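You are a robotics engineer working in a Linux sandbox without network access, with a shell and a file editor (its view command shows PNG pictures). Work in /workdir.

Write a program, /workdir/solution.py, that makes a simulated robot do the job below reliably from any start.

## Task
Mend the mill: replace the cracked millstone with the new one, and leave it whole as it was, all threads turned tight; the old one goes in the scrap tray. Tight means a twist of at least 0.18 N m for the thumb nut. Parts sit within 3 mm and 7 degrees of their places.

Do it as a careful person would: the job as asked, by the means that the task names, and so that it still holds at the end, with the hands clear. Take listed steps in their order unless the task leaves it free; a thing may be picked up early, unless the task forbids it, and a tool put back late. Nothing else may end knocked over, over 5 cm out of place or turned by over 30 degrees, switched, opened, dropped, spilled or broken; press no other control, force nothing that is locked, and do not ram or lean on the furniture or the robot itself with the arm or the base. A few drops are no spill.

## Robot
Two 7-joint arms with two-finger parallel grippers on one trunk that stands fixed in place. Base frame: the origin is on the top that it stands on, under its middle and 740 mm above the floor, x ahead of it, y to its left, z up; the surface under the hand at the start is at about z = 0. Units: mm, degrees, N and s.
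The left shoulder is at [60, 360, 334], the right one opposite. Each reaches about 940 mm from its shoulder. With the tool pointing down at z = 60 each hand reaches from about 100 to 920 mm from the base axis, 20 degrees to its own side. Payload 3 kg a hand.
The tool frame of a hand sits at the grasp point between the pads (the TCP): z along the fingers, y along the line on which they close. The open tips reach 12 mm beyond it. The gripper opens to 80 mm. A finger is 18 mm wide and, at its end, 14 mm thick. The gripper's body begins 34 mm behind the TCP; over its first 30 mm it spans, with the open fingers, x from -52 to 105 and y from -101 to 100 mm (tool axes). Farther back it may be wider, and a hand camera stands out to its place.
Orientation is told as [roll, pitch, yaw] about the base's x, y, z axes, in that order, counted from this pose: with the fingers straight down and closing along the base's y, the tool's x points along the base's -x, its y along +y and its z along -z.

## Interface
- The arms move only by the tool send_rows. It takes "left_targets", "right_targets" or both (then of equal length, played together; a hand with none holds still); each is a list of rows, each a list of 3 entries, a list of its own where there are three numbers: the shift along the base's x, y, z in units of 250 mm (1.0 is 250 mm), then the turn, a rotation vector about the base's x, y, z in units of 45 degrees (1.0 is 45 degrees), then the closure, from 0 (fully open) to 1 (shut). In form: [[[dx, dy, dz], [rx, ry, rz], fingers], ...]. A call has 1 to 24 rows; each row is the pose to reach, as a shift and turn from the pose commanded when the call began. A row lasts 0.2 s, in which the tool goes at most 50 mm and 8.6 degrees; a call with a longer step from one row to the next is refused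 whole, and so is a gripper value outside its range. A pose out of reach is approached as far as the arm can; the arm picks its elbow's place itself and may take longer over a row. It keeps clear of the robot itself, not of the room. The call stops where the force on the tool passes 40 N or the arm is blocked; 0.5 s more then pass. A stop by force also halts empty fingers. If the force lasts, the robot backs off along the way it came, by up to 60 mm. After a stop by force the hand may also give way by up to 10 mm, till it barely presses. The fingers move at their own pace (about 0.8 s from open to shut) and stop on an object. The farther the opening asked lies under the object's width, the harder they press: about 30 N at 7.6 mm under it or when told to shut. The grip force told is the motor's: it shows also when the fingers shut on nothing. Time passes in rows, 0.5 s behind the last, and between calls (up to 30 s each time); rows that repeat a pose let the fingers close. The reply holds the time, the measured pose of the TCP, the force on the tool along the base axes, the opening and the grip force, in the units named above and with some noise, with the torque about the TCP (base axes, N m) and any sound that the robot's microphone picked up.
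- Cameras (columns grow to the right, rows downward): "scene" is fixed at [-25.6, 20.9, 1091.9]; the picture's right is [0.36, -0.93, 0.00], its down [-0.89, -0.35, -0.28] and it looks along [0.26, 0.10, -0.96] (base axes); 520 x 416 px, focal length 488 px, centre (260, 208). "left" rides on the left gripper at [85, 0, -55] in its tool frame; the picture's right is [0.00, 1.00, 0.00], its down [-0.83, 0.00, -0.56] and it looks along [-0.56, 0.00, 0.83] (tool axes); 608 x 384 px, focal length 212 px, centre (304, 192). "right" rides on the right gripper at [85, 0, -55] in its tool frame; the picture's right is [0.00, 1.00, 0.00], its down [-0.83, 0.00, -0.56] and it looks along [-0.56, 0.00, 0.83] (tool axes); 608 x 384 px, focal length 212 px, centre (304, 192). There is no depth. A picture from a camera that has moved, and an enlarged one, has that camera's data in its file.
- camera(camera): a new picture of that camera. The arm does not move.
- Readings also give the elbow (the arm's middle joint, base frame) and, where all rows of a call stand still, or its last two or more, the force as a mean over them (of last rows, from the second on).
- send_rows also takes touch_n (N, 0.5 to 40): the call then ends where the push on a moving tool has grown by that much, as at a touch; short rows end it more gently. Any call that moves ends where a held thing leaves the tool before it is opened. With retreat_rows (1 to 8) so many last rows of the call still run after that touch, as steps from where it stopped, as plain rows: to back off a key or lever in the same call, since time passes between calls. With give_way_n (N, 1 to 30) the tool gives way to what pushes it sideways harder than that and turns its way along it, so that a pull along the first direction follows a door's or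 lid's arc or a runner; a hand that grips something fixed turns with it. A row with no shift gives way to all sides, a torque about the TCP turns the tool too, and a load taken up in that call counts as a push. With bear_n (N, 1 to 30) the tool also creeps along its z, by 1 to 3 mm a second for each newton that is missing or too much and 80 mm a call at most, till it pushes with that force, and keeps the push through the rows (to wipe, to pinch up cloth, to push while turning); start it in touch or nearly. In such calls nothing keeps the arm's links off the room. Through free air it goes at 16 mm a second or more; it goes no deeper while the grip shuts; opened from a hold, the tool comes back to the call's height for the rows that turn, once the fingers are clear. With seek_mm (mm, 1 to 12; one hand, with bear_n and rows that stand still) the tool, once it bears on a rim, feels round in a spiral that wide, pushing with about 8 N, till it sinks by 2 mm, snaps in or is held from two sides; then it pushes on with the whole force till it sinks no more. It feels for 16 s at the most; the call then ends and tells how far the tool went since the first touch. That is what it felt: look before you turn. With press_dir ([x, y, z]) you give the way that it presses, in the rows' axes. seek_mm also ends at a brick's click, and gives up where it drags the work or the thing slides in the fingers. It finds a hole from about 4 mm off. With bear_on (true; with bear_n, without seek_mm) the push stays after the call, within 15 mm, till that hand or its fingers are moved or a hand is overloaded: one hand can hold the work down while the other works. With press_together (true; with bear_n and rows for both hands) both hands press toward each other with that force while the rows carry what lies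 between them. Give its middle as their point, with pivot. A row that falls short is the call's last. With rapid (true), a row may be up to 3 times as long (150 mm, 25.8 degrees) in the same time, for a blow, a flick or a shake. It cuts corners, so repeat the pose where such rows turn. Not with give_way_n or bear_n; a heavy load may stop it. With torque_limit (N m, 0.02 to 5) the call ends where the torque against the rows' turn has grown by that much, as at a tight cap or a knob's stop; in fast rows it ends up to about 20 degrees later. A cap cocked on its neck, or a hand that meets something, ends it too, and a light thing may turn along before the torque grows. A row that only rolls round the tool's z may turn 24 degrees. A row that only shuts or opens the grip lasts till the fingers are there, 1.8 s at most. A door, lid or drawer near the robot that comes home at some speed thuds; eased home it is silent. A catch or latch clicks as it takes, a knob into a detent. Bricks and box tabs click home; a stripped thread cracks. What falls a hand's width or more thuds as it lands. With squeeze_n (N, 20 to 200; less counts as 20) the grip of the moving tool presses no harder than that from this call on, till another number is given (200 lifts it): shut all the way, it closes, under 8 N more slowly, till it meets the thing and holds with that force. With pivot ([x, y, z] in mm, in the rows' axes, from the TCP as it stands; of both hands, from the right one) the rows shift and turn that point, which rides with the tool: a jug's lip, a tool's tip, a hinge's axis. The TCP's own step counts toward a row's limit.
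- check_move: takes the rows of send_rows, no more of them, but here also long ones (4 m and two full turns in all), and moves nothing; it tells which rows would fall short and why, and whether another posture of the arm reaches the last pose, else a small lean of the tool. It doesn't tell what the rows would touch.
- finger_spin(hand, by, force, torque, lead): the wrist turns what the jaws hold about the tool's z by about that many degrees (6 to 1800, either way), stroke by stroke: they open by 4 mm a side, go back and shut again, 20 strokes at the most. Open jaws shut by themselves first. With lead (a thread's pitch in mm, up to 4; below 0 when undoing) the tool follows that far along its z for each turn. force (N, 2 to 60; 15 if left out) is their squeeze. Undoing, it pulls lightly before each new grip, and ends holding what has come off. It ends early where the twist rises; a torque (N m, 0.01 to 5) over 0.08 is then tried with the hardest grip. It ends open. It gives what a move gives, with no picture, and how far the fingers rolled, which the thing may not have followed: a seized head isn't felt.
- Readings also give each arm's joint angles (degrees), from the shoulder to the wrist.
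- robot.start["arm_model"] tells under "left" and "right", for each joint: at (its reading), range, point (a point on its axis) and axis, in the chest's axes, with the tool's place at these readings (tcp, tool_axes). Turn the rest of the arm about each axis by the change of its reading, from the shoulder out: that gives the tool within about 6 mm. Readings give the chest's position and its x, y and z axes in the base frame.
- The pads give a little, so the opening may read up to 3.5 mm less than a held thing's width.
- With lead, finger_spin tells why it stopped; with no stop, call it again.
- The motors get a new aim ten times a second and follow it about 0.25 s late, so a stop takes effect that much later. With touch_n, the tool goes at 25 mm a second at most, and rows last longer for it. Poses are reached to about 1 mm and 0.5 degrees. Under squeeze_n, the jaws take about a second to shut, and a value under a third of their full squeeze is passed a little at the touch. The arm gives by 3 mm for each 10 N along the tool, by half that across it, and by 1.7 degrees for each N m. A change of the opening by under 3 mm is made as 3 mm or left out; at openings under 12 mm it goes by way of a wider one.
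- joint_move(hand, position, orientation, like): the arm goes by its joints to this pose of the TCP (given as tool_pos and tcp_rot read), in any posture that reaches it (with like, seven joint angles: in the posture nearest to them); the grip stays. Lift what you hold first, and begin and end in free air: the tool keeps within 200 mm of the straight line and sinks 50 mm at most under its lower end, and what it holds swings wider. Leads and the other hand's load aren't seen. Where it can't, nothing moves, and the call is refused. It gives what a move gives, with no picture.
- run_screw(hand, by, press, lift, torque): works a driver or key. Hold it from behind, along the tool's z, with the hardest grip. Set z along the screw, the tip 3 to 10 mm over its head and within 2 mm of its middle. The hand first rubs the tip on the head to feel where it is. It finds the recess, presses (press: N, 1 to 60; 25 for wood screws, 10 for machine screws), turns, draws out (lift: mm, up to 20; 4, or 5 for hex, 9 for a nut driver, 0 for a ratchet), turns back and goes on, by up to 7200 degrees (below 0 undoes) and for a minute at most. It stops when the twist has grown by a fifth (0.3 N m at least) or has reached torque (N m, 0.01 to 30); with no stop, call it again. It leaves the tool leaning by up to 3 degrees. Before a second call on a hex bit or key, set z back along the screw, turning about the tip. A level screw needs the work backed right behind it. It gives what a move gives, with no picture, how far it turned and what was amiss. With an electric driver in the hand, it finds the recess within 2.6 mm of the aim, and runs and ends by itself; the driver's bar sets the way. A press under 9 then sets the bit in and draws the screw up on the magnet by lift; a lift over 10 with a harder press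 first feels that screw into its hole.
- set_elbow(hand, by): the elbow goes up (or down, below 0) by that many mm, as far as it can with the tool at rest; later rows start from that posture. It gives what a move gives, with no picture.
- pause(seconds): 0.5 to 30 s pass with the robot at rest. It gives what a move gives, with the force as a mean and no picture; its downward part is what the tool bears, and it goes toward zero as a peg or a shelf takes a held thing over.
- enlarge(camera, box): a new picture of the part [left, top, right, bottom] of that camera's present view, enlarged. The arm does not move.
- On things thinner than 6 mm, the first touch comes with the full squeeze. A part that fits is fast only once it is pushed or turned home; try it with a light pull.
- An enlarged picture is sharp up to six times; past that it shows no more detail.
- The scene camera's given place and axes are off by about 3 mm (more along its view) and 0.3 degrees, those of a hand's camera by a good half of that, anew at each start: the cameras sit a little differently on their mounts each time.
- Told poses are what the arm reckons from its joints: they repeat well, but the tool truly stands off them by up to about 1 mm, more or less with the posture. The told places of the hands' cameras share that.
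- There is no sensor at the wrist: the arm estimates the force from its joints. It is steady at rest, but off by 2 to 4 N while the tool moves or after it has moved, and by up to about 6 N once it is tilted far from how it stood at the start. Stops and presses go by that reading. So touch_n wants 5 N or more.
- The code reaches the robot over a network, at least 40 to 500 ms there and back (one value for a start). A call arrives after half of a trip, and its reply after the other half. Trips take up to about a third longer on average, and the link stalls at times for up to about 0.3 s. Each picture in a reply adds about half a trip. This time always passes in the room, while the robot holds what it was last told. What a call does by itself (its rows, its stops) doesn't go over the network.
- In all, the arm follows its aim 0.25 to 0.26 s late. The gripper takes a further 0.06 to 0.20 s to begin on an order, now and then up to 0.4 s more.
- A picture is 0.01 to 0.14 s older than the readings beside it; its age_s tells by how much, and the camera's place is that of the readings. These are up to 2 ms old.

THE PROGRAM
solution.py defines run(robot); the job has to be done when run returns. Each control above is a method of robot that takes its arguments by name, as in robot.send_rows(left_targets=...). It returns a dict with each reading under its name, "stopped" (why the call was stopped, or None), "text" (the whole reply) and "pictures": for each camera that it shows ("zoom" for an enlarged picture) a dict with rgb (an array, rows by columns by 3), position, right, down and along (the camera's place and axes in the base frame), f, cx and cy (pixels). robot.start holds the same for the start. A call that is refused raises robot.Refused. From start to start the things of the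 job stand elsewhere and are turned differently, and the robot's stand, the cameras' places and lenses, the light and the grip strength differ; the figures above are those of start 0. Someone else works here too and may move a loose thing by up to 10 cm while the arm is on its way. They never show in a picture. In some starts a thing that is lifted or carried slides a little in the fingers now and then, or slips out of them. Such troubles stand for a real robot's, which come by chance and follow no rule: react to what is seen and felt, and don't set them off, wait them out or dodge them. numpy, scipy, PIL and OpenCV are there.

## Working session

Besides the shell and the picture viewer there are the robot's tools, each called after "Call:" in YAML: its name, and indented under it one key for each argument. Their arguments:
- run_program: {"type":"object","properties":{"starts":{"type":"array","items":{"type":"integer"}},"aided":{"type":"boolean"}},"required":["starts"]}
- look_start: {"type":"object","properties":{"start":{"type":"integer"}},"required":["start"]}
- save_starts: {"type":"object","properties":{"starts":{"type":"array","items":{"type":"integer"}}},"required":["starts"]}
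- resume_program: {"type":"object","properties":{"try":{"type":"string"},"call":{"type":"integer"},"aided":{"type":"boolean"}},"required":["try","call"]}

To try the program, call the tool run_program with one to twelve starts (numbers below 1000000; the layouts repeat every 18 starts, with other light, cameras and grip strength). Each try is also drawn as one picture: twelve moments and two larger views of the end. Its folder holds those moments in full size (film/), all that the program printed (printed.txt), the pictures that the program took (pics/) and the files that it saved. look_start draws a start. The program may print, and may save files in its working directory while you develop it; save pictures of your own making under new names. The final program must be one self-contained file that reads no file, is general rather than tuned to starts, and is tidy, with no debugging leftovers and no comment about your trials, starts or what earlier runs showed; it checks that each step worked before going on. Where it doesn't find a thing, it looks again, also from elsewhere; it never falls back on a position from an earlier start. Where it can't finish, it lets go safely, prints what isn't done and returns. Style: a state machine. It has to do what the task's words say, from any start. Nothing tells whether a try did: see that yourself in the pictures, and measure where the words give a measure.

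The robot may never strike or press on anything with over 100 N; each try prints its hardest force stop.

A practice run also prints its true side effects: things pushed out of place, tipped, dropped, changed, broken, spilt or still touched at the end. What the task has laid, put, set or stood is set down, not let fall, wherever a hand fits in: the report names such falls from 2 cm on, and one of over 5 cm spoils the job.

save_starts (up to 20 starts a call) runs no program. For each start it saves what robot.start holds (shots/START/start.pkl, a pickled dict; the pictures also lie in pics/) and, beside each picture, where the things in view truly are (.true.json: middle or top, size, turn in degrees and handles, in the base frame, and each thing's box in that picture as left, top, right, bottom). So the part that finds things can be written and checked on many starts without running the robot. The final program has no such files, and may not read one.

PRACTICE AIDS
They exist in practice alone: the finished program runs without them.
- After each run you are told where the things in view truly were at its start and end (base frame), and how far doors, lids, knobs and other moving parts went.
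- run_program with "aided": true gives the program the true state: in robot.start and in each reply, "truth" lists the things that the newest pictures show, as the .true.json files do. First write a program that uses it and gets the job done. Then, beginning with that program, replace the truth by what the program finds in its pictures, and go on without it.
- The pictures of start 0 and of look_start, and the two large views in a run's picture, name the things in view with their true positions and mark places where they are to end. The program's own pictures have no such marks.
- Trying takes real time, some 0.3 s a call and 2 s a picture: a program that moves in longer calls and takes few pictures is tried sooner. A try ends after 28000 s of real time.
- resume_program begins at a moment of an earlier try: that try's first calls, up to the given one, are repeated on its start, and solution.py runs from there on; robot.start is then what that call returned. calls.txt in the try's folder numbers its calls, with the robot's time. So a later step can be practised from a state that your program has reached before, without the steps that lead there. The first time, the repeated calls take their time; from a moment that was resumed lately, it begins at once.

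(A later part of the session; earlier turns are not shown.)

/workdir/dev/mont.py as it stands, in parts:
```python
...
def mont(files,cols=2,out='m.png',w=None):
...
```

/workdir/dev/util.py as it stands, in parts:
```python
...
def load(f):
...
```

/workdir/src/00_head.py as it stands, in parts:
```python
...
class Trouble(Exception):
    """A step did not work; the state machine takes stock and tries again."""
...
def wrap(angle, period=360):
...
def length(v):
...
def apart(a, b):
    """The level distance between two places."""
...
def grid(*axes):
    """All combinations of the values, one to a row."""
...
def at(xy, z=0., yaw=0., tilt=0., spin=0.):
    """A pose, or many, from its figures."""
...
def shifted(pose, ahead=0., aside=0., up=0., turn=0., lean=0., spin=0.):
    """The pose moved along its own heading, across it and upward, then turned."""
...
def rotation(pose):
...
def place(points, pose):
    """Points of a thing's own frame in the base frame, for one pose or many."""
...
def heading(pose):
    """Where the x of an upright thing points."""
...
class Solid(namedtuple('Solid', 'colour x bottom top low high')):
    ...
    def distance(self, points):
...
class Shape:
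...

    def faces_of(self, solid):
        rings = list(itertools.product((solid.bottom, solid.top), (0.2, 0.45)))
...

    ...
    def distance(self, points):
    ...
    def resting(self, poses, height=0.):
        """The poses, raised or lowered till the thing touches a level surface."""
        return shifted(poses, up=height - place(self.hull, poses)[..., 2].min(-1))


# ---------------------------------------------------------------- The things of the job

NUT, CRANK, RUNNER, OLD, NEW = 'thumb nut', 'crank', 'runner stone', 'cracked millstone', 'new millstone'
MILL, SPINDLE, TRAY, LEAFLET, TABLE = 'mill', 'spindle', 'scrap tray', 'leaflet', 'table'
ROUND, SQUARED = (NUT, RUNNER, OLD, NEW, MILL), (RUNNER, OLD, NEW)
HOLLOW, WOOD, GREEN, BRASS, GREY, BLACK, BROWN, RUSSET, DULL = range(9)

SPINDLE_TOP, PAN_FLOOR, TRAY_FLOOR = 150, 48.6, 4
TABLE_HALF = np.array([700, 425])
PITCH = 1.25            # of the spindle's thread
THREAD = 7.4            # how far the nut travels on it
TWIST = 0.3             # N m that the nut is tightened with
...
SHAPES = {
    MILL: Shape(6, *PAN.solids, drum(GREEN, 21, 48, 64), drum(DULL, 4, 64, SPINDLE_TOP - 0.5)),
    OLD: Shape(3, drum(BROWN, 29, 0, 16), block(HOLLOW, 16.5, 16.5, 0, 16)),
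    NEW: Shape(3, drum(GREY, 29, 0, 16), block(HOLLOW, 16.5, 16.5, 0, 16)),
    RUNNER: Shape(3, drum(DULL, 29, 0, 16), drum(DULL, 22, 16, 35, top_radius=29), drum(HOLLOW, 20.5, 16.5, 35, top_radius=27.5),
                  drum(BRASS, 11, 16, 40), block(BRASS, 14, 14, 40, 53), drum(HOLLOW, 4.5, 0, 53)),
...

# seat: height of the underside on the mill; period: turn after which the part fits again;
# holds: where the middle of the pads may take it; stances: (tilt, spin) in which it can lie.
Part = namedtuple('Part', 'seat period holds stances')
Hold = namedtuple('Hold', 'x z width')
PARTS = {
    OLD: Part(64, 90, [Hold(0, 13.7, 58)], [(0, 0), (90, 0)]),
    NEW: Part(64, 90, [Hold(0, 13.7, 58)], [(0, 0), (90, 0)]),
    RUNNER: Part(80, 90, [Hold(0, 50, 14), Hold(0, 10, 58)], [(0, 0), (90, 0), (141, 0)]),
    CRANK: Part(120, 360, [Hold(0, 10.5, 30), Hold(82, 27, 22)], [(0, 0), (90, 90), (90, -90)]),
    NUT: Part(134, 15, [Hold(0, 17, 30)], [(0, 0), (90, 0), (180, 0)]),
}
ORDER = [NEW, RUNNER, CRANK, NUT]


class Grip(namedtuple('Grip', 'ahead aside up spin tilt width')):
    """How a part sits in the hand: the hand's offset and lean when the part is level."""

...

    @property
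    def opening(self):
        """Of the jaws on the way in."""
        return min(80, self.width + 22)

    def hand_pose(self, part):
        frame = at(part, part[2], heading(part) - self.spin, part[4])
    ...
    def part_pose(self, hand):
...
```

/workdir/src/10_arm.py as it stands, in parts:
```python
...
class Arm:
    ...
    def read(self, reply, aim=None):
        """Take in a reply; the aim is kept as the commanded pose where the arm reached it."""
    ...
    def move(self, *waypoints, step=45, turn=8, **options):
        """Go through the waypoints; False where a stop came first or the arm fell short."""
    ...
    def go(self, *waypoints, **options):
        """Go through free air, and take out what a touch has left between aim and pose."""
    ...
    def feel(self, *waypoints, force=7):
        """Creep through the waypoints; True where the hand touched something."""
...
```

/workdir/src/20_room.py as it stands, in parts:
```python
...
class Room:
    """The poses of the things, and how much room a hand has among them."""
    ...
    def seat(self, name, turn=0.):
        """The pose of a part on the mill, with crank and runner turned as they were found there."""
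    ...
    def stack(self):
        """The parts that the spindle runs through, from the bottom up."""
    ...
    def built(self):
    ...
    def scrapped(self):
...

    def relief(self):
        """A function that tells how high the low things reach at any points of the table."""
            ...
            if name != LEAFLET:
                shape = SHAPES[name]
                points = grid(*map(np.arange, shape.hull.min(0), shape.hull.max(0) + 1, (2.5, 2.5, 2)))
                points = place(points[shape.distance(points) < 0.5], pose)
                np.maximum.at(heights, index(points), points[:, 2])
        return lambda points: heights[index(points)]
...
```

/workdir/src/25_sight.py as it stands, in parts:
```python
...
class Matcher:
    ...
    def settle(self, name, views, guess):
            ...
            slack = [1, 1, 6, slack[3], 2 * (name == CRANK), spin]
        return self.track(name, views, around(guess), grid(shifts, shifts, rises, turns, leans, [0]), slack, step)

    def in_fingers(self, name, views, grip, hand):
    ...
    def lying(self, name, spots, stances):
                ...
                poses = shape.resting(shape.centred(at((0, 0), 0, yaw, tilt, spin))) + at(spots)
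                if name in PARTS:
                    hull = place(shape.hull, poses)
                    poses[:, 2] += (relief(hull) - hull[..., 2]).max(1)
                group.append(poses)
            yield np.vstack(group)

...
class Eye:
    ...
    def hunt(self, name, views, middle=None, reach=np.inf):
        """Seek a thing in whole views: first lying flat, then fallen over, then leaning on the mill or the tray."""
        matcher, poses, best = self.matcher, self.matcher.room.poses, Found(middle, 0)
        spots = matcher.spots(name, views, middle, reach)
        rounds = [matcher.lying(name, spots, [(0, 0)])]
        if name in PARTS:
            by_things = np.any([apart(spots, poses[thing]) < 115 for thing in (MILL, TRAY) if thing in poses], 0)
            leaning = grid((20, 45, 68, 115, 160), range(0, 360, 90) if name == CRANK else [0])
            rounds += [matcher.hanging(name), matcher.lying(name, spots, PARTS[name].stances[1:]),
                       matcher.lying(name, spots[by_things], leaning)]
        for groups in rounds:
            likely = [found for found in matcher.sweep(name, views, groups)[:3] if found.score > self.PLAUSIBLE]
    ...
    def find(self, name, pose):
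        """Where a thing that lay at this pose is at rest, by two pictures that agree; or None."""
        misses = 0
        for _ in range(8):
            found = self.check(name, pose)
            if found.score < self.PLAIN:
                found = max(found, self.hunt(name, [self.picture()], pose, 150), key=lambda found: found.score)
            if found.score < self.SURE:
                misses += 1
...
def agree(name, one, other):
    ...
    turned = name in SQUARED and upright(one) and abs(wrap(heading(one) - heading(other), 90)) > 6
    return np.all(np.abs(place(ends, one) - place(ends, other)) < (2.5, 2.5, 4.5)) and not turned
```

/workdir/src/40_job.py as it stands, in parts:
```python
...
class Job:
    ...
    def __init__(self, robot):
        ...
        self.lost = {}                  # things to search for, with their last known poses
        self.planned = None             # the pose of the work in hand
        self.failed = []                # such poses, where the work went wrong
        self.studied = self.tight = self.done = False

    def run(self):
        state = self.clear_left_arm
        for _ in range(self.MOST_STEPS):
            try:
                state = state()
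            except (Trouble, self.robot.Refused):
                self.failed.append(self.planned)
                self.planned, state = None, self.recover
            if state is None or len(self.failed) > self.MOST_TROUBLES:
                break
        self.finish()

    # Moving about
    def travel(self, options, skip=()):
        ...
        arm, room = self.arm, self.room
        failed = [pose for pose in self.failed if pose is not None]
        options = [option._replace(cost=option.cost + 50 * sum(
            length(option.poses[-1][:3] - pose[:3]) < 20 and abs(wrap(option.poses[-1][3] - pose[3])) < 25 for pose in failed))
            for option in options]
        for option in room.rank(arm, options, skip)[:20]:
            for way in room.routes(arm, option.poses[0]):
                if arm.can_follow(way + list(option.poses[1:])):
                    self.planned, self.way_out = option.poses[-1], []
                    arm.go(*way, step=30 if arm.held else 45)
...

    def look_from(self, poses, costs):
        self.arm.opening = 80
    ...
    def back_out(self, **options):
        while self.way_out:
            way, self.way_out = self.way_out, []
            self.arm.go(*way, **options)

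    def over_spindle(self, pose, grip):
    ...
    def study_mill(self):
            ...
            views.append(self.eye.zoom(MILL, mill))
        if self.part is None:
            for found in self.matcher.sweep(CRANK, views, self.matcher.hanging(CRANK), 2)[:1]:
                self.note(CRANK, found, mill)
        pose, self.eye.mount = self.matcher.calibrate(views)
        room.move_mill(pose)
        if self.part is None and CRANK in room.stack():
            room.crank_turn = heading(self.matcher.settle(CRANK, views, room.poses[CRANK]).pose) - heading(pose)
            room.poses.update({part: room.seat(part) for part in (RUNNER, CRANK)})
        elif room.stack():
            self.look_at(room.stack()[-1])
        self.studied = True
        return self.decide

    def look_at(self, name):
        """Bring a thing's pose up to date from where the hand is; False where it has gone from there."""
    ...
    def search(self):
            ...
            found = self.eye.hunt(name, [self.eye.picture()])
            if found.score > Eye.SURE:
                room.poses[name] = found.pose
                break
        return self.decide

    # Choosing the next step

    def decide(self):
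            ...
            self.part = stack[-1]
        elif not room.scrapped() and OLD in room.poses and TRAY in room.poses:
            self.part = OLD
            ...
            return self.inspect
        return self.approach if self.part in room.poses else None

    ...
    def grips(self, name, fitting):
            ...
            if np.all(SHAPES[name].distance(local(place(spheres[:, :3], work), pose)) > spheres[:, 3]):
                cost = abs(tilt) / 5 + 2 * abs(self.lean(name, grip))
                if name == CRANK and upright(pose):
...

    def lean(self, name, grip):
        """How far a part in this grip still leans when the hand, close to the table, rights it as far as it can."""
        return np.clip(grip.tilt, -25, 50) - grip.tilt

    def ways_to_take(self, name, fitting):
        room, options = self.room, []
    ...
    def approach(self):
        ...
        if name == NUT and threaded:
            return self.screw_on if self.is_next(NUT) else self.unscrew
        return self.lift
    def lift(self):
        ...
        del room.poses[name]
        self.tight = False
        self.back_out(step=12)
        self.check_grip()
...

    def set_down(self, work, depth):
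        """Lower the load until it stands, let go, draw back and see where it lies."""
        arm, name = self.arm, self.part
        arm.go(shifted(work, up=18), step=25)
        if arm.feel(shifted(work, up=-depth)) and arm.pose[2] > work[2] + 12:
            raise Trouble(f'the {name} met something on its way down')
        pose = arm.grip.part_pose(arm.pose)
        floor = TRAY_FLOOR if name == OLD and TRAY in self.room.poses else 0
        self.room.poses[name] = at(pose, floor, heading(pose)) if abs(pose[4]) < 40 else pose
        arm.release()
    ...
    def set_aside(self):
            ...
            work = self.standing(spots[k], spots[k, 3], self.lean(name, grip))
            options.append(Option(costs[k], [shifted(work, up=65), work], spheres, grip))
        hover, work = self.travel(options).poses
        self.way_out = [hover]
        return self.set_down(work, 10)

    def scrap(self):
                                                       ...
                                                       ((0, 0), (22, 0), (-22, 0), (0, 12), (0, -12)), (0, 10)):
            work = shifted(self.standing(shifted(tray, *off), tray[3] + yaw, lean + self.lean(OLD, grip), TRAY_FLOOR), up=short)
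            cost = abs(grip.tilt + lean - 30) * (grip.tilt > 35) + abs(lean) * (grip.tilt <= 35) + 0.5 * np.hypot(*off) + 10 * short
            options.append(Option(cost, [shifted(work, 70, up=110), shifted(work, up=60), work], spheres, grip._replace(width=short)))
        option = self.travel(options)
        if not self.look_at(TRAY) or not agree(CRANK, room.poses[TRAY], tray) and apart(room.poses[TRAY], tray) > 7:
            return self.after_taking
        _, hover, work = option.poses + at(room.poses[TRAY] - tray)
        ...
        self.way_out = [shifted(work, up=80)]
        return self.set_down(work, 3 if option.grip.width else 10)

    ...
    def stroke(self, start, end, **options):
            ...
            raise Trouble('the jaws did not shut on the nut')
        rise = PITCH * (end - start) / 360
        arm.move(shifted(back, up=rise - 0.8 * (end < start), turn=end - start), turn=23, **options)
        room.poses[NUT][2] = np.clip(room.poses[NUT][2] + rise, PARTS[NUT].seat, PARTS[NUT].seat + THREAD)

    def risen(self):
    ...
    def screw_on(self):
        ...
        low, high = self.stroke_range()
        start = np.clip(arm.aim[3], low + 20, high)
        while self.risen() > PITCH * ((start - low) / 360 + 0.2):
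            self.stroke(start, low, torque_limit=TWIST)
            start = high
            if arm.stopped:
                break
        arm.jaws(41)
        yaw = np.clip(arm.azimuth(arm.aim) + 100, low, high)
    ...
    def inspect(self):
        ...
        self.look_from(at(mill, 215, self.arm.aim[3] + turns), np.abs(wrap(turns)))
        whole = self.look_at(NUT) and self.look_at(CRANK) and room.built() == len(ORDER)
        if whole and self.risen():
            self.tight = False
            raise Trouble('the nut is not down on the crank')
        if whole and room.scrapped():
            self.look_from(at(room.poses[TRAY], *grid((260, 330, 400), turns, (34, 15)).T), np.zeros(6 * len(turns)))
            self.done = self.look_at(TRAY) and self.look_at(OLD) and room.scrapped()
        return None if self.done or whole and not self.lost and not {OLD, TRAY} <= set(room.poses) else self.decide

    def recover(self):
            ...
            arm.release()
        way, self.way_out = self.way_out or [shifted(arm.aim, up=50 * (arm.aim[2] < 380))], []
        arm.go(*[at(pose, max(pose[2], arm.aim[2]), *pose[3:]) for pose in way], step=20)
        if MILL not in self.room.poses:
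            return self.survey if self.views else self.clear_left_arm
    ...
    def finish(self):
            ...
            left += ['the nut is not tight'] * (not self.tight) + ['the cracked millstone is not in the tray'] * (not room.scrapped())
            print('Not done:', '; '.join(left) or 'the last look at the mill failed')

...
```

```bash
cd /workdir && cat dev/overlay.py dev/mont.py dev/util.py; ls runs/020_start1/pics | head -12; cat > dev/rp.py <<'EOF'
"""replay tools for runs made with 90_dev.py"""
import sys,os,glob,pickle,time,types,numpy as np,cv2
sys.path.insert(0,'/workdir/dev')
from util import load
from mont import mont
np.set_printoptions(precision=1,suppress=True,linewidth=200)
def loadsrc(*files):
    m=types.ModuleType('S'); sys.modules['S']=m
    exec(compile(''.join(open('/workdir/src/'+f).read() for f in files),'S','exec'),m.__dict__); return m
S=loadsrc('00_head.py','10_arm.py','20_room.py','25_sight.py')
TRUE = {'thumb nut': S.NUT, 'mill crank': S.CRANK, 'runner stone': S.RUNNER, 'cracked millstone': S.OLD, 'new millstone': S.NEW,'poppy seed mill': S.MILL, 'scrap tray': S.TRAY, 'leaflet': S.LEAFLET}
def tpose(t):
    c = t.get('centre', t.get('top'))
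    p = np.array([c[0], c[1], t.get('foot_top_z', [0])[0], t['yaw'], t.get('tilt', 0), 0.])
    a, n = np.radians(p[3]), t['name']
    if n == 'mill crank': p[:2] -= 39 * np.array([np.cos(a), np.sin(a)])
    if n == 'poppy seed mill': p[:2] += 12 * np.array([-np.sin(a), np.cos(a)])
    if 'size' in t and len(t['size']) == 3 and n != 'scrap tray': p[2] = c[2] - t['size'][2] / 2
    if n in ('scrap tray', 'leaflet', 'poppy seed mill'): p[2] = 0
    return p
class B:
    def __init__(s,y): s.shoulder=np.array([60,y,334.])
class Run:
    def __init__(s,d):
        s.d=d if '/' in d else '/workdir/runs/'+d
        D=pickle.load(open(s.d+'/dev.pkl','rb')); s.P,s.states=D['pics'],D['states']
        s.files=sorted(f for f in glob.glob(s.d+'/pics/*.png') if not os.path.basename(f).startswith('000_'))
        assert len(s.files)==len(s.P),(len(s.files),len(s.P))
    def arm(s,p):
        l=s.P[p-1]; return types.SimpleNamespace(pose=l['pose'],turned=l['turned'],width=l['width'],held=l['held'],grip=l['grip'] and S.Grip(*l['grip']),hand='right')
    def view(s,p,mount=None):
        pic=load(s.files[p-1]); v=S.View(pic,s.arm(p),s.P[p-1]['mount'] if mount is None else mount); v.rgb=pic['rgb']; return v
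    def truth(s,p):
        T={}
        for l in s.P[:p]:
            for t in l['truth'] or []:
                if t['name'] in TRUE and ('centre' in t or TRUE[t['name']] not in T): T[TRUE[t['name']]]=tpose(t)
        return T
    def matcher(s,p):
        room=S.Room([B(-360),B(360)]); room.poses=dict(s.P[p-1]['room']); room.table=s.P[p-1]['table']; return S.Matcher(room)
def draw(v,m,name,pose,col=(255,0,255),im=None,k=1):
    if im is None: im=cv2.resize(np.ascontiguousarray(v.rgb[...,::-1]),None,fx=k,fy=k)
    for _,marks in m.sightings(name,[v],pose):
        for q in (v.project(S.place(marks.points,pose))+.5)*k-.5: cv2.circle(im,tuple(int(round(x)) for x in q),1,col,-1)
    return im
EOF
cat > /tmp/a.py <<'EOF'
import sys; sys.path.insert(0,'/workdir/dev')
from rp import *
R=Run('020_start1'); ims=[]
for p in (6,7,8,14,15,73):
    v=R.view(p,R.P[-1]['mount']); m=R.matcher(9); m.room.poses.pop(S.CRANK,None); seat=m.room.seat(S.CRANK)
    f=m.settle(S.CRANK,[v],seat); print(p,f.score,f.pose)
    ims.append(draw(v,m,S.CRANK,seat))
mont(ims,2,'/workdir/m.png')
EOF
python /tmp/a.py
```

```text
import sys; sys.path.insert(0,'/workdir/dev')
from data import *
import types
def loadsrc(*names):
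    m=types.ModuleType('S'); exec(compile(''.join(open('/workdir/src/'+n).read() for n in names),'S','exec'),m.__dict__); return m
TN={'thumb nut':'thumb nut','mill crank':'crank','runner stone':'runner stone','cracked millstone':'cracked millstone','new millstone':'new millstone','poppy seed mill':'mill','scrap tray':'scrap tray','leaflet':'leaflet'}
def truths(l): 
    o={TN[k]:tpose(t) for k,t in l['truth'].items()}
    if 'crank' in o and l['truth']['mill crank']['tilt'] in (2,3,4): o['crank'][4]=3; o['crank'][2]+=1.5
    return o
def crop(pic,P,size=420,m=15):
    q=proj(pic,P); lo=q.min(0)-m; hi=q.max(0)+m; c=(lo+hi)/2; r=(hi-lo).max()/2; s=size/2/r
    M=np.array([[s,0,size/2-s*(c[0]-.5)],[0,s,size/2-s*(c[1]-.5)]]); im=cv2.warpAffine(pic['rgb'][:,:,::-1],M,(size,size),flags=cv2.INTER_CUBIC)
    im=(255*(im/255.)**.7).astype(np.uint8)
    return im,(lambda P:(proj(pic,P)-c)*s+size/2)
def dots(im,q,col=(0,255,255)):
    for x,y in q:
        if abs(x)<1e4 and abs(y)<1e4: cv2.circle(im,(int(x*16),int(y*16)),16,col,-1,cv2.LINE_AA,4)
import sys,cv2,numpy as np
def mont(files,cols=2,out='m.png',w=None):
    ims=[cv2.imread(f) if isinstance(f,str) else f for f in files]
    if w: ims=[cv2.resize(i,(w,int(i.shape[0]*w/i.shape[1])),interpolation=cv2.INTER_AREA if i.shape[1]>w else cv2.INTER_CUBIC) for i in ims]
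    H=max(i.shape[0] for i in ims); W=max(i.shape[1] for i in ims)
    rows=(len(ims)+cols-1)//cols
    o=np.zeros((rows*H,cols*W,3),np.uint8)
    for k,i in enumerate(ims):
        o[k//cols*H:k//cols*H+i.shape[0],k%cols*W:k%cols*W+i.shape[1]]=i
    cv2.imwrite(out,o)
if __name__=='__main__':
    mont(sys.argv[2:],int(sys.argv[1]))
import json,cv2,numpy as np,glob,sys
sys.path.insert(0,'/workdir/dev')
from mont import mont
def load(f):
    f=f.replace('.png','').replace('.json','')
    d=json.load(open(f+'.json'))
    d={k:(np.array(v,float) if isinstance(v,list) else v) for k,v in d.items()}
    d['rgb']=cv2.imread(f+'.png')[:,:,::-1].copy()
    return d
def proj(pic,P):
    d=np.asarray(P,float)-pic['position']; z=d@pic['along']
    return np.stack([pic['cx']+pic['f']*(d@pic['right'])/z, pic['cy']+pic['f']*(d@pic['down'])/z],-1)
def rect(pic,O,U,V,ur,vr,s=4,grid=10,off=-0.5,gain=1.0):
    u=np.arange(ur[0],ur[1],1/s); v=np.arange(vr[1],vr[0],-1/s)
    P=np.array(O,float)+u[None,:,None]*np.array(U,float)+v[:,None,None]*np.array(V,float)
    q=(proj(pic,P)+off).astype(np.float32)
    im=cv2.remap(pic['rgb'][:,:,::-1],q[...,0],q[...,1],cv2.INTER_CUBIC)
    if gain!=1: im=(255*(im/255.)**(1/gain)).astype(np.uint8)
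    o=im.copy()
    if grid:
        for a in range(int(np.ceil(ur[0]/grid))*grid,ur[1],grid):
            x=int(round((a-ur[0])*s)); cv2.line(o,(x,0),(x,o.shape[0]),(255,255,0),1)
        for a in range(int(np.ceil(vr[0]/grid))*grid,vr[1],grid):
            y=int(round((vr[1]-a)*s)); cv2.line(o,(0,y),(o.shape[1],y),(255,255,0),1)
        o=cv2.addWeighted(o,.3,im,.7,0)
        st=grid if grid*s>=35 else 2*grid
        for a in range(int(np.ceil(ur[0]/st))*st,ur[1],st): cv2.putText(o,str(a),(int((a-ur[0])*s)-8,10),0,.35,(0,0,255),1)
        for a in range(int(np.ceil(vr[0]/st))*st,vr[1],st): cv2.putText(o,str(a),(0,int((vr[1]-a)*s)+4),0,.35,(0,0,255),1)
    return o
000_left.json
000_left.png
000_right.json
000_right.png
000_scene.json
000_scene.png
002_left.json
002_left.png
008_right.json
008_right.png
011_right.json
011_right.png
6 0.4172118702476048 [260.2 150.5 119.3 -89.7   0.9   0. ]
7 0.4070009360003197 [259.9 149.6 124.4 -89.8   0.7   0. ]
8 0.28582510686900914 [259.6 150.4 120.9 -90.5   1.2  -0. ]
14 0.3793808953430746 [260.6 150.2 117.9 -90.6   1.4  -0. ]
15 0.427598689068637 [259.  150.8 117.4 -90.    0.4  -0. ]
73 0.33826021204279416 [259.2 150.6 119.3 -92.6   1.2  -0. ]
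```

View /workdir/m.png

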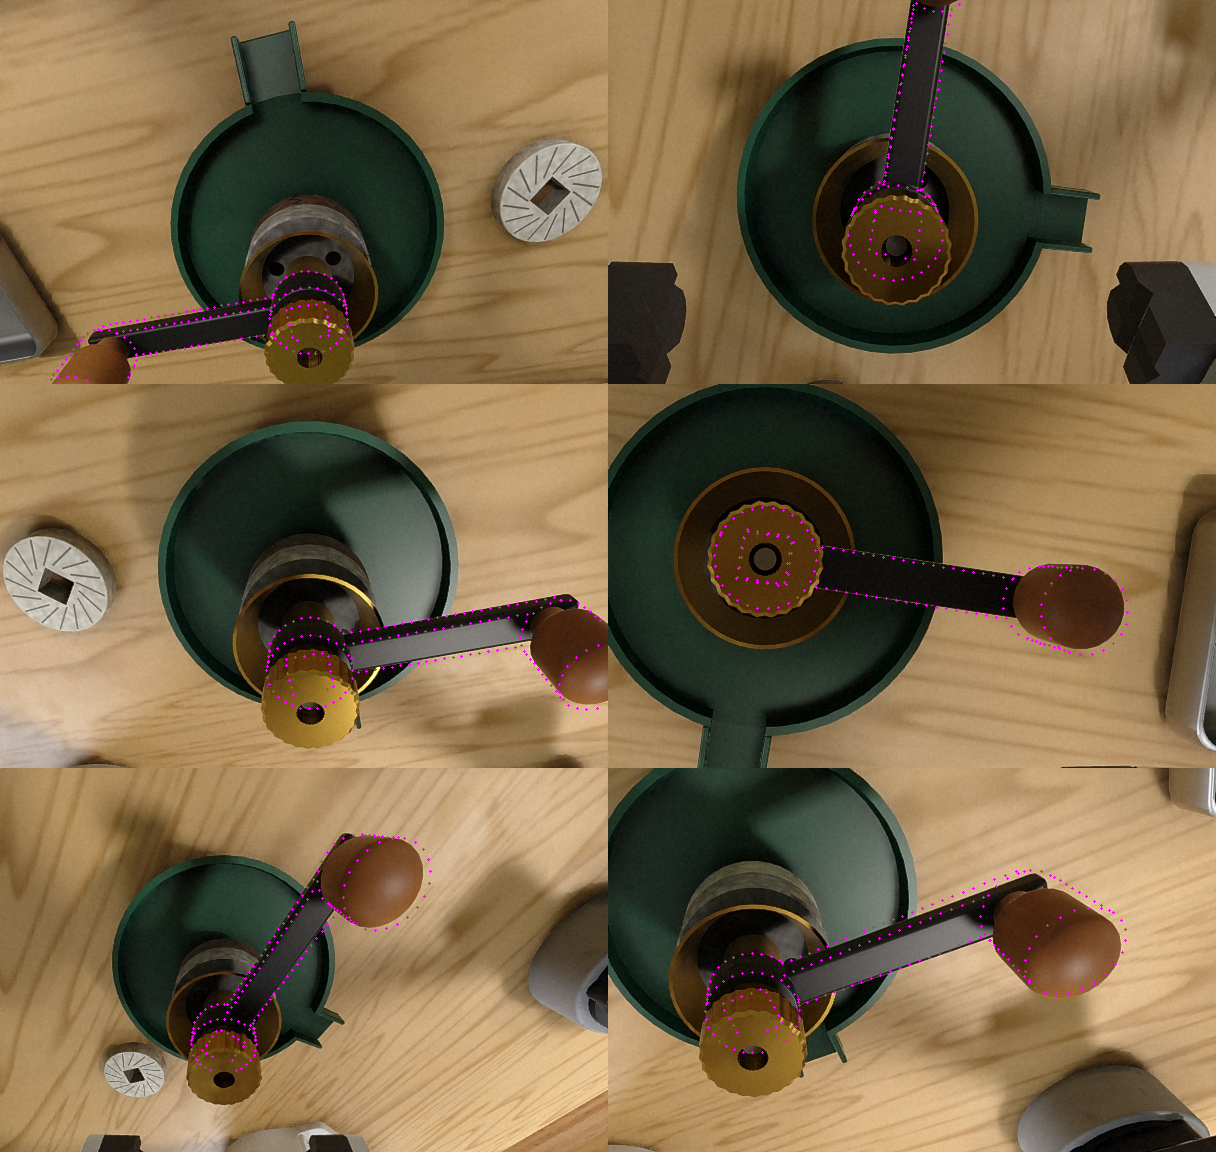

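```bash
cd /workdir && sed -n '224,236p' runs/020_start1/calls.txt | cut -c1-420; grep -n "SCREW_ON" -A14 runs/020_start0/log.txt | cut -c1-200; grep -n "def screw\|def fasten\|def tighten" -A42 old/*aided* | head -90; ls old
```

```text
224 311.3 s send_rows
225 313.5 s send_rows
226 313.6 s check_move
227 313.6 s check_move
228 314.6 s send_rows
229 315.6 s send_rows
230 316.4 s send_rows
231 317.6 s send_rows
232 319.9 s send_rows
233 321.2 s send_rows
234 323.2 s send_rows
235 343.9 s finger_spin
236 373.9 s finger_spin
288:[ 534.9 c330 p163] SCREW_ON thumb nut fitting
289-[ 534.9 c332 p163]    strokes [-38.1 241.9] 0.0s
290-[ 623.2 c361 p163]    text ['fingers rolled: 360.0', 'strokes: 3']
291-[ 645.1 c362 p163]    stop finger_spin the twist at the wrist rose to the torque asked for [359.2 100.1 154.4] 45.8
292-[ 645.1 c362 p163]    text ['fingers rolled: 21.0', 'strokes: 2', 'stopped: the twist at the wrist rose to the torque asked for']
293-[ 657.1 c363 p163]    stop finger_spin the twist at the wrist rose to the torque asked for [359.2 100.1 154.3] 44.8
294-[ 657.1 c363 p163]    text ['fingers rolled: 1.0', 'strokes: 2', 'stopped: the twist at the wrist rose to the torque asked for']
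295-[ 659.6 c365 p163] INSPECT thumb nut fitting
296-[ 661.8 c367 p163]    travel of 24 cost 0 [359.8  99.9 215.  124.5   0.    0. ] 0.1s
297-[ 661.8 c368 p164]    check thumb nut 0.56 [359.4  99.7 133.7  -0.7   0.    0. ] ERR [ 0.4 -0.3 -0.3] yaw 0.3 truetilt 0 0.2s
298-[ 661.8 c369 p165]    check crank 0.50 [359.  100.  117.3 -92.6   0.6  -0. ] ERR [-0.3  0.  -2.7] yaw -0.6 truetilt 0 0.1s
299-[ 661.8 c370 p166]    check crank 0.52 [358.9 100.3 117.9 -92.3   0.8  -0. ] ERR [-0.5  0.3 -2.1] yaw -0.3 truetilt 0 0.1s
300-[ 666.3 c372 p166]    travel of 144 cost 0 [243.5 -90.2 330.  120.   34.    0. ] 0.1s
301-[ 666.3 c373 p167]    check scrap tray 0.72 [243.6 -90.5  -0.  109.7   0.    0. ] ERR [ 0.6 -0.5 -0. ] yaw -0.3 truetilt 0 0.2s
302-[ 666.3 c374 p168]    check cracked millstone 0.68 [241.5 -92.2   0.5 -55.   -0.    0.6] ERR [ 0.5 -0.2 -3.5] yaw -0.3 truetilt 0 0.1s
00_head.py
10_arm.py
20_room.py
30_aided.py
40_job.py
probe.py
resume.py
```

```bash
cd /workdir && python - <<'EOF'
import re
def sub(f,a,b,n=1):
    s=open(f).read(); assert s.count(a)>=1,(f,a); assert n!=1 or s.count(a)==1,(f,a,s.count(a)); open(f,'w').write(s.replace(a,b))
H,R,V,J='src/00_head.py','src/20_room.py','src/25_sight.py','src/40_job.py'
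sub(H,'''    def faces_of(self, solid):''','''    @functools.cached_property
    def bulk(self):
        """Points all through the thing."""
        points = grid(*map(np.arange, self.hull.min(0), self.hull.max(0) + 1, (2.5, 2.5, 2)))
        return points[self.distance(points) < 0.5]

    def faces_of(self, solid):''')
sub(H,'''        return shifted(poses, up=height - place(self.hull, poses)[..., 2].min(-1))
''','''        return shifted(poses, up=height - place(self.hull, poses)[..., 2].min(-1))

    def laid_on(self, relief, poses):
        """The poses, raised or lowered onto a relief; those in which the thing would tip are left out."""
        hull = place(self.hull, poses)
        gaps = hull[..., 2] - relief(hull)
        poses = shifted(poses, up=-gaps.min(1))
        borne = gaps - gaps.min(1)[:, None] < 3 + self.radius / 5
        outward = (hull - place([self.middle], poses)) @ rotation(at((0, 0), yaw=np.arange(0, 360, 45)))[..., 0].T
        return poses[np.where(borne[..., None], outward, -np.inf).max(1).min(1) > -self.radius / 4]
''')
sub(R,'''                shape = SHAPES[name]
                points = grid(*map(np.arange, shape.hull.min(0), shape.hull.max(0) + 1, (2.5, 2.5, 2)))
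                points = place(points[shape.distance(points) < 0.5], pose)
''','''                points = place(SHAPES[name].bulk, pose)
''')
sub(R,'''    def relief(self):''','''    def overlaps(self, name, pose):
        """Whether a part at this pose would be sunk in something else."""
        return np.mean(self.distance(place(SHAPES[name].bulk[::5], pose), [name, SPINDLE], 0) < -2) > 0.04

    def relief(self):''')
sub(V,'''        return self.track(name, views, around(guess), grid(shifts, shifts, rises, turns, leans, [0]), slack, step)
''','''        pose, score = self.track(name, views, around(guess), grid(shifts, shifts, rises, turns, leans, [0]), slack, step)
        return Found(pose, score / 2 if name in PARTS and self.room.overlaps(name, pose) else score)
''')
sub(V,'''                if name in PARTS:
                    hull = place(shape.hull, poses)
                    poses[:, 2] += (relief(hull) - hull[..., 2]).max(1)
                group.append(poses)
''','''                group.append(shape.laid_on(relief, poses) if name in PARTS else poses)
''')
sub(V,'''        """Seek a thing in whole views: first lying flat, then fallen over, then leaning on the mill or the tray."""''',
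'''        """Seek a thing in whole views: first upright, then fallen over, then leaning on the mill or the tray."""''')
sub(V,'''        rounds = [matcher.lying(name, spots, [(0, 0)])]
''','''        rounds = [itertools.chain(matcher.lying(name, spots, [(0, 0)]), matcher.hanging(name) if name in PARTS else ())]
''')
sub(V,'''            rounds += [matcher.hanging(name), matcher.lying(name, spots, PARTS[name].stances[1:]),
                       matcher.lying(name, spots[by_things], leaning)]
''','''            rounds += [matcher.lying(name, spots, PARTS[name].stances[1:]), matcher.lying(name, spots[by_things], leaning)]
''')
sub(V,'''        misses = 0
        for _ in range(8):
            found = self.check(name, pose)
            if found.score < self.PLAIN:
                found = max(found, self.hunt(name, [self.picture()], pose, 150), key=lambda found: found.score)
''','''        misses, enough = 0, self.PLAIN
        for _ in range(8):
            found = self.check(name, pose)
            if found.score < enough:
                found = max(found, self.hunt(name, [self.picture()], pose, 150), key=lambda found: found.score)
                enough = self.SURE
''')
sub(V,"< (2.5, 2.5, 4.5))","< (2.5, 2.5, 6))")
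EOF
python - <<'EOF'
import re
def sub(f,a,b,n=1):
    s=open(f).read(); assert s.count(a)>=1,(f,a); assert n!=1 or s.count(a)==1,(f,a,s.count(a)); open(f,'w').write(s.replace(a,b))
J='/workdir/src/40_job.py'
sub(J,'''        self.studied = self.tight = self.done = False

    def run(self):
        state = self.clear_left_arm
        for _ in range(self.MOST_STEPS):
            try:
                state = state()
            except (Trouble, self.robot.Refused):
                self.failed.append(self.planned)
                self.planned, state = None, self.recover
            if state is None or len(self.failed) > self.MOST_TROUBLES:
                break
        self.finish()
''','''        self.trouble = None             # what went wrong last
        self.studied = self.jammed = self.tight = self.done = False

    def run(self):
        state, troubles = self.clear_left_arm, 0
        for _ in range(self.MOST_STEPS):
            try:
                state = state()
            except (Trouble, self.robot.Refused) as trouble:
                self.failed += self.planned
                self.trouble, self.planned, state, troubles = trouble, [], self.recover, troubles + 1
            if state is None or troubles > self.MOST_TROUBLES:
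                break
        self.finish()
''')
sub(J,'''        self.planned = None             # the pose of the work in hand
        self.failed = []                # such poses, where the work went wrong
''','''        self.planned = []               # the pose of the hand for the step under way
        self.failed = []                # such poses, where the step went wrong
''')
sub(J,'''        failed = [pose for pose in self.failed if pose is not None]
        options = [option._replace(cost=option.cost + 50 * sum(
            length(option.poses[-1][:3] - pose[:3]) < 20 and abs(wrap(option.poses[-1][3] - pose[3])) < 25 for pose in failed))
            for option in options]
''','''        options = [option._replace(cost=option.cost + 50 * self.failures_at(option.poses[-1])) for option in options]
''')
sub(J,"self.planned, self.way_out = option.poses[-1], []","self.planned, self.way_out = [option.poses[-1]], []")
sub(J,'''    def look_from(self''','''    def failures_at(self, pose):
        return sum(length((pose - failed)[:3]) < 20 and abs(wrap(pose[3] - failed[3])) < 25 for failed in self.failed)

    def look_from(self''')
sub(J,'''        while self.way_out:
            way, self.way_out = self.way_out, []
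            self.arm.go(*way, **options)
''','''        self.arm.go(*self.way_out, **options)
        self.way_out = []
''')
sub(J,'''        if self.part is None:
            for found in self.matcher.sweep(CRANK, views, self.matcher.hanging(CRANK), 2)[:1]:
                self.note(CRANK, found, mill)
        pose, self.eye.mount = self.matcher.calibrate(views)
        room.move_mill(pose)
        if self.part is None and CRANK in room.stack():
            room.crank_turn = heading(self.matcher.settle(CRANK, views, room.poses[CRANK]).pose) - heading(pose)
            room.poses.update({part: room.seat(part) for part in (RUNNER, CRANK)})
        elif room.stack():
            self.look_at(room.stack()[-1])
        self.studied = True
''','''        if self.part is None:
            room.poses[CRANK] = self.matcher.sweep(CRANK, views, [room.seat(CRANK, np.arange(0, 360, 3))], 3)[0].pose
        pose, self.eye.mount = self.matcher.calibrate(views)
        room.move_mill(pose)
        if self.part is None:
            crank = self.matcher.settle(CRANK, views, room.poses.pop(CRANK))
            if crank.score < Eye.SURE:
                raise Trouble('the crank is not seen on the mill')
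            room.crank_turn = heading(crank.pose) - heading(pose)
            room.poses.update({part: room.seat(part) for part in (RUNNER, CRANK)})
        elif room.stack():
            self.look_at(room.stack()[-1])
        self.studied = True
''')
sub(J,'''            if found.score > Eye.SURE:
                room.poses[name] = found.pose
                break
        return self.decide
''','''            if found.score > Eye.SURE:
                room.poses[name] = found.pose
                return self.decide
        self.trouble = f'the {name} is nowhere to be seen'
        return None
''')
sub(J,"elif not room.scrapped() and OLD in room.poses and TRAY in room.poses:","elif not room.scrapped():")
sub(J,"return self.approach if self.part in room.poses else None","return self.approach")
sub(J,"2 * abs(self.lean(name, grip))","2 * abs(grip.least_lean)")
sub(J,'''    def lean(self, name, grip):
        """How far a part in this grip still leans when the hand, close to the table, rights it as far as it can."""
        return np.clip(grip.tilt, -25, 50) - grip.tilt

''','')
sub(J,"self.lean(name, grip))","grip.least_lean)")
sub('/workdir/src/00_head.py','''    def hand_pose(self, part):''','''    @property
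    def least_lean(self):
        """How far the part still leans when the hand, close to the table, rights it as far as it can."""
        return np.clip(self.tilt, -25, 50) - self.tilt

    def hand_pose(self, part):''')
sub(J,"return self.screw_on if self.is_next(NUT) else self.unscrew","return self.screw_on if self.is_next(NUT) and not self.jammed else self.unscrew")
sub(J,"        self.tight = False\n        self.back_out(step=12)","        self.tight = self.jammed = False\n        self.back_out(step=12)")
sub(J,'''    def set_down(self, work, depth):
        """Lower the load until it stands, let go, draw back and see where it lies."""
        arm, name = self.arm, self.part
        arm.go(shifted(work, up=18), step=25)
        if arm.feel(shifted(work, up=-depth)) and arm.pose[2] > work[2] + 12:
            raise Trouble(f'the {name} met something on its way down')
        pose = arm.grip.part_pose(arm.pose)
        floor = TRAY_FLOOR if name == OLD and TRAY in self.room.poses else 0
''','''    def set_down(self, work, floor):
        """Lower the load until it stands or the hand may go no lower, let go, draw back and see where it lies."""
        arm, name = self.arm, self.part
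        short = place(SHAPES[name].hull, arm.grip.part_pose(work))[:, 2].min() - floor
        arm.go(shifted(work, up=18), step=25)
        if arm.feel(shifted(work, up=-3 if short > 5 else -10)) and arm.pose[2] > work[2] + 12:
            raise Trouble(f'the {name} met something on its way down')
        pose = arm.grip.part_pose(arm.pose)
''')
sub(J,"return self.set_down(work, 10)","return self.set_down(work, 0)")
sub(J,'''            work = shifted(self.standing(shifted(tray, *off), tray[3] + yaw, lean + self.lean(OLD, grip), TRAY_FLOOR), up=short)
''','''            work = shifted(self.standing(shifted(tray, *off), tray[3] + yaw, lean + grip.least_lean, TRAY_FLOOR), up=short)
''')
sub(J,"spheres, grip._replace(width=short)))","spheres, grip))")
sub(J,'''        if not self.look_at(TRAY) or not agree(CRANK, room.poses[TRAY], tray) and apart(room.poses[TRAY], tray) > 7:
''','''        if not self.look_at(TRAY) or apart(*(place(SHAPES[TRAY].hull, pose) for pose in (tray, room.poses[TRAY]))).max() > 9:
''')
sub(J,"return self.set_down(work, 3 if option.grip.width else 10)","return self.set_down(work, TRAY_FLOOR)")
sub(J,'''        rise = PITCH * (end - start) / 360
        arm.move(shifted(back, up=rise - 0.8 * (end < start), turn=end - start), turn=23, **options)
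        room.poses[NUT][2] = np.clip(room.poses[NUT][2] + rise, PARTS[NUT].seat, PARTS[NUT].seat + THREAD)
''','''        arm.move(shifted(back, up=PITCH * (end - start) / 360 - 0.8 * (end < start), turn=end - start), turn=23, **options)
        room.poses[NUT][2] = PARTS[NUT].seat + np.clip(self.risen() + PITCH * (arm.pose[3] - start) / 360, 0, THREAD)
''')
sub(J,'''        start = np.clip(arm.aim[3], low + 20, high)
        while self.risen() > PITCH * ((start - low) / 360 + 0.2):
            self.stroke(start, low, torque_limit=TWIST)
            start = high
            if arm.stopped:
                break
''','''        start, stops = np.clip(arm.aim[3], low + 20, high), 0
        while self.risen() > PITCH * ((start - low) / 360 + 0.2) and stops < 3:
            self.stroke(start, low, torque_limit=TWIST)
            start, stops = high, stops + bool(arm.stopped)
''')
sub(J,'''        whole = self.look_at(NUT) and self.look_at(CRANK) and room.built() == len(ORDER)
        if whole and self.risen():
            self.tight = False
            raise Trouble('the nut is not down on the crank')
        if whole and room.scrapped():
            self.look_from(at(room.poses[TRAY], *grid((260, 330, 400), turns, (34, 15)).T), np.zeros(6 * len(turns)))
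            self.done = self.look_at(TRAY) and self.look_at(OLD) and room.scrapped()
        return None if self.done or whole and not self.lost and not {OLD, TRAY} <= set(room.poses) else self.decide
''','''        if not self.look_at(NUT) or room.built() < len(ORDER):
            return self.decide
        if self.risen():
            self.tight, self.jammed = False, True
            raise Trouble('the nut is not down on the crank')
        self.look_from(at(room.poses[TRAY], *grid((260, 330, 400), turns, (34, 15)).T), np.zeros(6 * len(turns)))
        self.done = self.look_at(TRAY) and self.look_at(OLD) and room.scrapped()
        return None if self.done else self.decide
''')
sub(J,'''        way, self.way_out = self.way_out or [shifted(arm.aim, up=50 * (arm.aim[2] < 380))], []
        arm.go(*[at(pose, max(pose[2], arm.aim[2]), *pose[3:]) for pose in way], step=20)
''','''        way, self.way_out = [pose for pose in self.way_out if pose[2] > arm.aim[2] - 3], []
        arm.go(*way or [shifted(arm.aim, up=50 * (arm.aim[2] < 380))], step=20)
''')
sub(J,'''            print('Not done:', '; '.join(left) or 'the last look at the mill failed')''','''            print(f"Not done: {'; '.join(left) or 'the last check'}.  Last trouble: {self.trouble}.")''')
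EOF
cd /workdir; grep -n "def seat" -A5 src/20_room.py
cat > /tmp/a.py <<'EOF'
import sys; sys.path.insert(0,'/workdir/dev')
from rp import *
for d in ('020_start0','020_start1'):
  R=Run(d); m=R.matcher(8); V=[R.view(p) for p in (6,7,8)]
  t=time.time(); print(m.sweep(S.CRANK,V,[m.room.seat(S.CRANK,np.arange(0,360,3))],3),time.time()-t)
  for p in (10,16):
    m=R.matcher(p); v=R.view(p); sp=m.spots(S.CRANK,[v],m.room.poses[S.MILL],150)
    for G in (m.hanging(S.CRANK),m.lying(S.CRANK,sp,[(0,0)]),m.lying(S.CRANK,sp,S.PARTS[S.CRANK].stances[1:]),m.lying(S.CRANK,sp,S.grid((20, 45, 68, 115, 160), range(0, 360, 90)))):
        t=time.time(); G=list(G); F=m.sweep(S.CRANK,[v],G); print(p,sum(map(len,G)),[round(f.score,2) for f in F],F[0].pose,round(time.time()-t,1))
EOF
python /tmp/a.py
```

```text
24:    def seat(self, name, turn=0.):
25-        """The pose of a part on the mill, with crank and runner turned as they were found there."""
26-        mill = self.poses[MILL]
27-        return at(mill, PARTS[name].seat, heading(mill) + self.crank_turn * (name in (CRANK, RUNNER)) + turn)
28-
29-    def threaded(self, pose):
--
37:    def seated(self, name):
38-        pose, seat = self.poses[name], self.seat(name)
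39-        askew = name in (CRANK, RUNNER) and abs(wrap(heading(pose) - heading(seat), PARTS[name].period)) > 5
40-        return apart(pose, seat) < 4 and -5 < pose[2] - seat[2] < 5 + THREAD * (name == NUT) and upright(pose) and not askew
41-
42-    def built(self):
[Found(pose=array([360. ,  99.8, 119.1, -90. ,   0.5,  -0. ]), score=np.float64(0.4611686160250707)), Found(pose=array([358.9, 100. , 125.6, 178.9,  -1.7,   0. ]), score=np.float64(0.10069335508974897)), Found(pose=array([361.2,  99.9, 127.9, 112. ,  -0.2,  -0. ]), score=np.float64(0.061070715679166165))] 0.9004287719726562
10 16200 [np.float64(0.19), np.float64(0.09), np.float64(0.05), np.float64(0.04), np.float64(-0.0)] [359.8 103.4 143.  270.5  21.9  -0.5] 0.9
10 17686 [np.float64(0.16), np.float64(0.14), np.float64(0.13), np.float64(0.12), np.float64(0.12)] [382.1  55.8  60.  246.3  -0.    0. ] 0.9
10 27805 [np.float64(0.25), np.float64(0.22), np.float64(0.19), np.float64(0.18), np.float64(0.16)] [379.9 -45.1  13.9 191.5  89.3 -90.1] 1.5
10 331784 [np.float64(0.34), np.float64(0.31), np.float64(0.26), np.float64(0.25), np.float64(0.14)] [308.9 -97.9  40.   19.2 109.6  88.7] 8.3
16 16200 [np.float64(0.13), np.float64(0.06), np.float64(0.05), np.float64(0.04), np.float64(0.03)] [362.9 100.2 139.9 268.8  20.1  -2.5] 0.9
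16 21761 [np.float64(0.17), np.float64(0.13), np.float64(0.11), np.float64(0.06), np.float64(0.05)] [276.5   8.4  28.6 290.1  -0.   -0. ] 0.8
16 35094 [np.float64(0.23), np.float64(0.21), np.float64(0.16), np.float64(0.08), np.float64(0.08)] [312.7 -94.5  13.4  24.7  84.3  84. ] 1.4
16 399955 [np.float64(0.3), np.float64(0.27), np.float64(0.22), np.float64(0.18), np.float64(0.17)] [283.7 -20.1  41.1  23.6 116.8 267. ] 8.8
[Found(pose=array([258.7, 150. , 123.4, -89.6,   1.4,  -0. ]), score=np.float64(0.41294708326409285)), Found(pose=array([259.5, 150.9, 129.9, -34.2,  -1.9,   0. ]), score=np.float64(0.05912225286508311)), Found(pose=array([258.2, 150.5, 129.4,  48.2,   1.5,   0. ]), score=np.float64(0.054274235280530596))] 0.8776912689208984
10 16200 [np.float64(0.22), np.float64(0.08), np.float64(0.04), np.float64(0.03), np.float64(0.01)] [259.7 153.2 138.3 269.9  18.6   0.2] 0.7
10 18605 [np.float64(0.14), np.float64(0.14), np.float64(0.13), np.float64(0.1), np.float64(0.04)] [237.7 -23.9  -0.   73.2  -0.    0. ] 0.8
10 30710 [np.float64(0.23), np.float64(0.21), np.float64(0.2), np.float64(0.18), np.float64(0.15)] [280.1  -2.2  14.6 193.2  88.9 -92.6] 1.4
10 353031 [np.float64(0.34), np.float64(0.33), np.float64(0.3), np.float64(0.25), np.float64(0.24)] [259.8  42.   99.2 273.2 120.7  -0.1] 7.6
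16 16200 [np.float64(0.18), np.float64(0.06), np.float64(0.06), np.float64(0.05), np.float64(0.05)] [262.2 154.5 133.1 259.6  22.6   3.9] 0.8
16 22548 [np.float64(0.12), np.float64(0.09), np.float64(0.08), np.float64(0.08), np.float64(0.06)] [328.8 188.1  55.4 155.7   0.   -0. ] 0.9
16 38809 [np.float64(0.14), np.float64(0.13), np.float64(0.11), np.float64(0.1), np.float64(0.08)] [173.7 139.   15.  228.2  81.7  90.2] 1.5
16 420162 [np.float64(0.25), np.float64(0.17), np.float64(0.14), np.float64(0.12), np.float64(0.09)] [267.6 113.6 151.1  62.2 117.9   6. ] 9.5
```

```bash
cd /workdir && sed -i 's/\.max(1)\.min(1) > -self.radius \/ 4\]/.max(1).min(1) > 0]/' src/00_head.py && python /tmp/a.py | sed 's/np.float64//g' | cut -c1-150; ./build.sh 00_head.py 10_arm.py 20_room.py 25_sight.py 40_job.py 90_dev.py
```

```text
[Found(pose=array([360. ,  99.8, 119.1, -90. ,   0.5,  -0. ]), score=(0.4611686160250707)), Found(pose=array([358.9, 100. , 125.6, 178.9,  -1.7,   0. 
10 16200 [(0.19), (0.09), (0.05), (0.04), (-0.0)] [359.8 103.4 143.  270.5  21.9  -0.5] 0.8
10 11796 [(0.14), (0.13), (0.12), (0.11), (0.09)] [310.7 -74.6  27.  103.9   0.   -0. ] 0.7
10 16731 [(0.25), (0.22), (0.19), (0.18), (0.16)] [379.9 -45.1  13.9 191.5  89.3 -90.1] 1.2
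10 168830 [(0.36), (0.34), (0.33), (0.26), (0.14)] [310.9 -25.6 109.1 377.8 110.    1.2] 5.6
16 16200 [(0.13), (0.06), (0.05), (0.04), (0.03)] [362.9 100.2 139.9 268.8  20.1  -2.5] 0.8
16 15878 [(0.17), (0.13), (0.11), (0.05), (0.04)] [275.5   8.6  28.2 290.9  -0.   -0. ] 0.7
16 24101 [(0.23), (0.13), (0.08), (0.08), (0.01)] [312.7 -94.5  13.4  24.7  84.3  84. ] 1.2
16 218821 [(0.3), (0.27), (0.22), (0.17), (0.17)] [283.7 -20.1  41.1  23.6 116.8 267. ] 6.5
[Found(pose=array([258.7, 150. , 123.4, -89.6,   1.4,  -0. ]), score=(0.41294708326409285)), Found(pose=array([259.5, 150.9, 129.9, -34.2,  -1.9,   0.
10 16200 [(0.22), (0.08), (0.04), (0.03), (0.01)] [259.7 153.2 138.3 269.9  18.6   0.2] 0.7
10 12364 [(0.14), (0.14), (0.13), (0.1), (0.04)] [237.7 -23.9  -0.   73.2  -0.    0. ] 0.7
10 19106 [(0.23), (0.21), (0.2), (0.18), (0.08)] [280.1  -2.2  14.6 193.2  88.9 -92.6] 1.3
10 187502 [(0.34), (0.33), (0.24), (0.18), (0.12)] [259.8  42.   99.2 273.2 120.7  -0.1] 6.2
16 16200 [(0.18), (0.06), (0.06), (0.05), (0.05)] [262.2 154.5 133.1 259.6  22.6   3.9] 0.8
16 16308 [(0.12), (0.09), (0.08), (0.08), (0.06)] [328.8 188.1  55.4 155.7   0.   -0. ] 0.8
16 27249 [(0.14), (0.13), (0.11), (0.1), (0.08)] [238.7  62.   70.3  38.8  99.7  90.8] 1.4
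16 236584 [(0.25), (0.17), (0.14), (0.12), (0.09)] [267.6 113.6 151.1  62.2 117.9   6. ] 7.5
```

```bash
cd /workdir && python - <<'EOF'
def sub(f,a,b,n=1):
    s=open(f).read(); assert s.count(a)>=1,(f,a); assert n!=1 or s.count(a)==1,(f,a,s.count(a)); open(f,'w').write(s.replace(a,b))
H,R,V,J='src/00_head.py','src/20_room.py','src/25_sight.py','src/40_job.py'
s=open(H).read(); a=s.index('# seat: height'); b=s.index('ORDER =')
s=s[:a]+'''# seat: height of the underside on the mill; period: turn after which the part fits again;
# holds: where the middle of the pads may take it; fallen, leaning: (tilt, spin) in which it can lie so.
Part = namedtuple('Part', 'seat period holds fallen leaning')
Hold = namedtuple('Hold', 'x z width')
ASLANT = grid((20, 45, 68, 115, 160), [0])
PARTS = {
    OLD: Part(64, 90, [Hold(0, 13.7, 58)], [(90, 0)], ASLANT[:3]),
    NEW: Part(64, 90, [Hold(0, 13.7, 58)], [(90, 0)], ASLANT[:3]),
    RUNNER: Part(80, 90, [Hold(0, 50, 14), Hold(0, 10, 58)], [(90, 0), (141, 0)], ASLANT),
    CRANK: Part(120, 360, [Hold(0, 10.5, 30), Hold(82, 27, 22)], [(90, 90), (90, -90)],
                [*grid((20, 40), (0, 180)), *grid([90], (-120, -60, 60, 120))]),
    NUT: Part(134, 15, [Hold(0, 17, 30)], [(90, 0), (180, 0)], ASLANT),
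}
'''+s[b:]
open(H,'w').write(s)
sub(V,'''            leaning = grid((20, 45, 68, 115, 160), range(0, 360, 90) if name == CRANK else [0])
''','')
sub(V,"PARTS[name].stances[1:]), matcher.lying(name, spots[by_things], leaning)]","PARTS[name].fallen), matcher.lying(name, spots[by_things], PARTS[name].leaning)]")
EOF
./build.sh 00_head.py 10_arm.py 20_room.py 25_sight.py 40_job.py 90_dev.py
```

```text
(no output)
```

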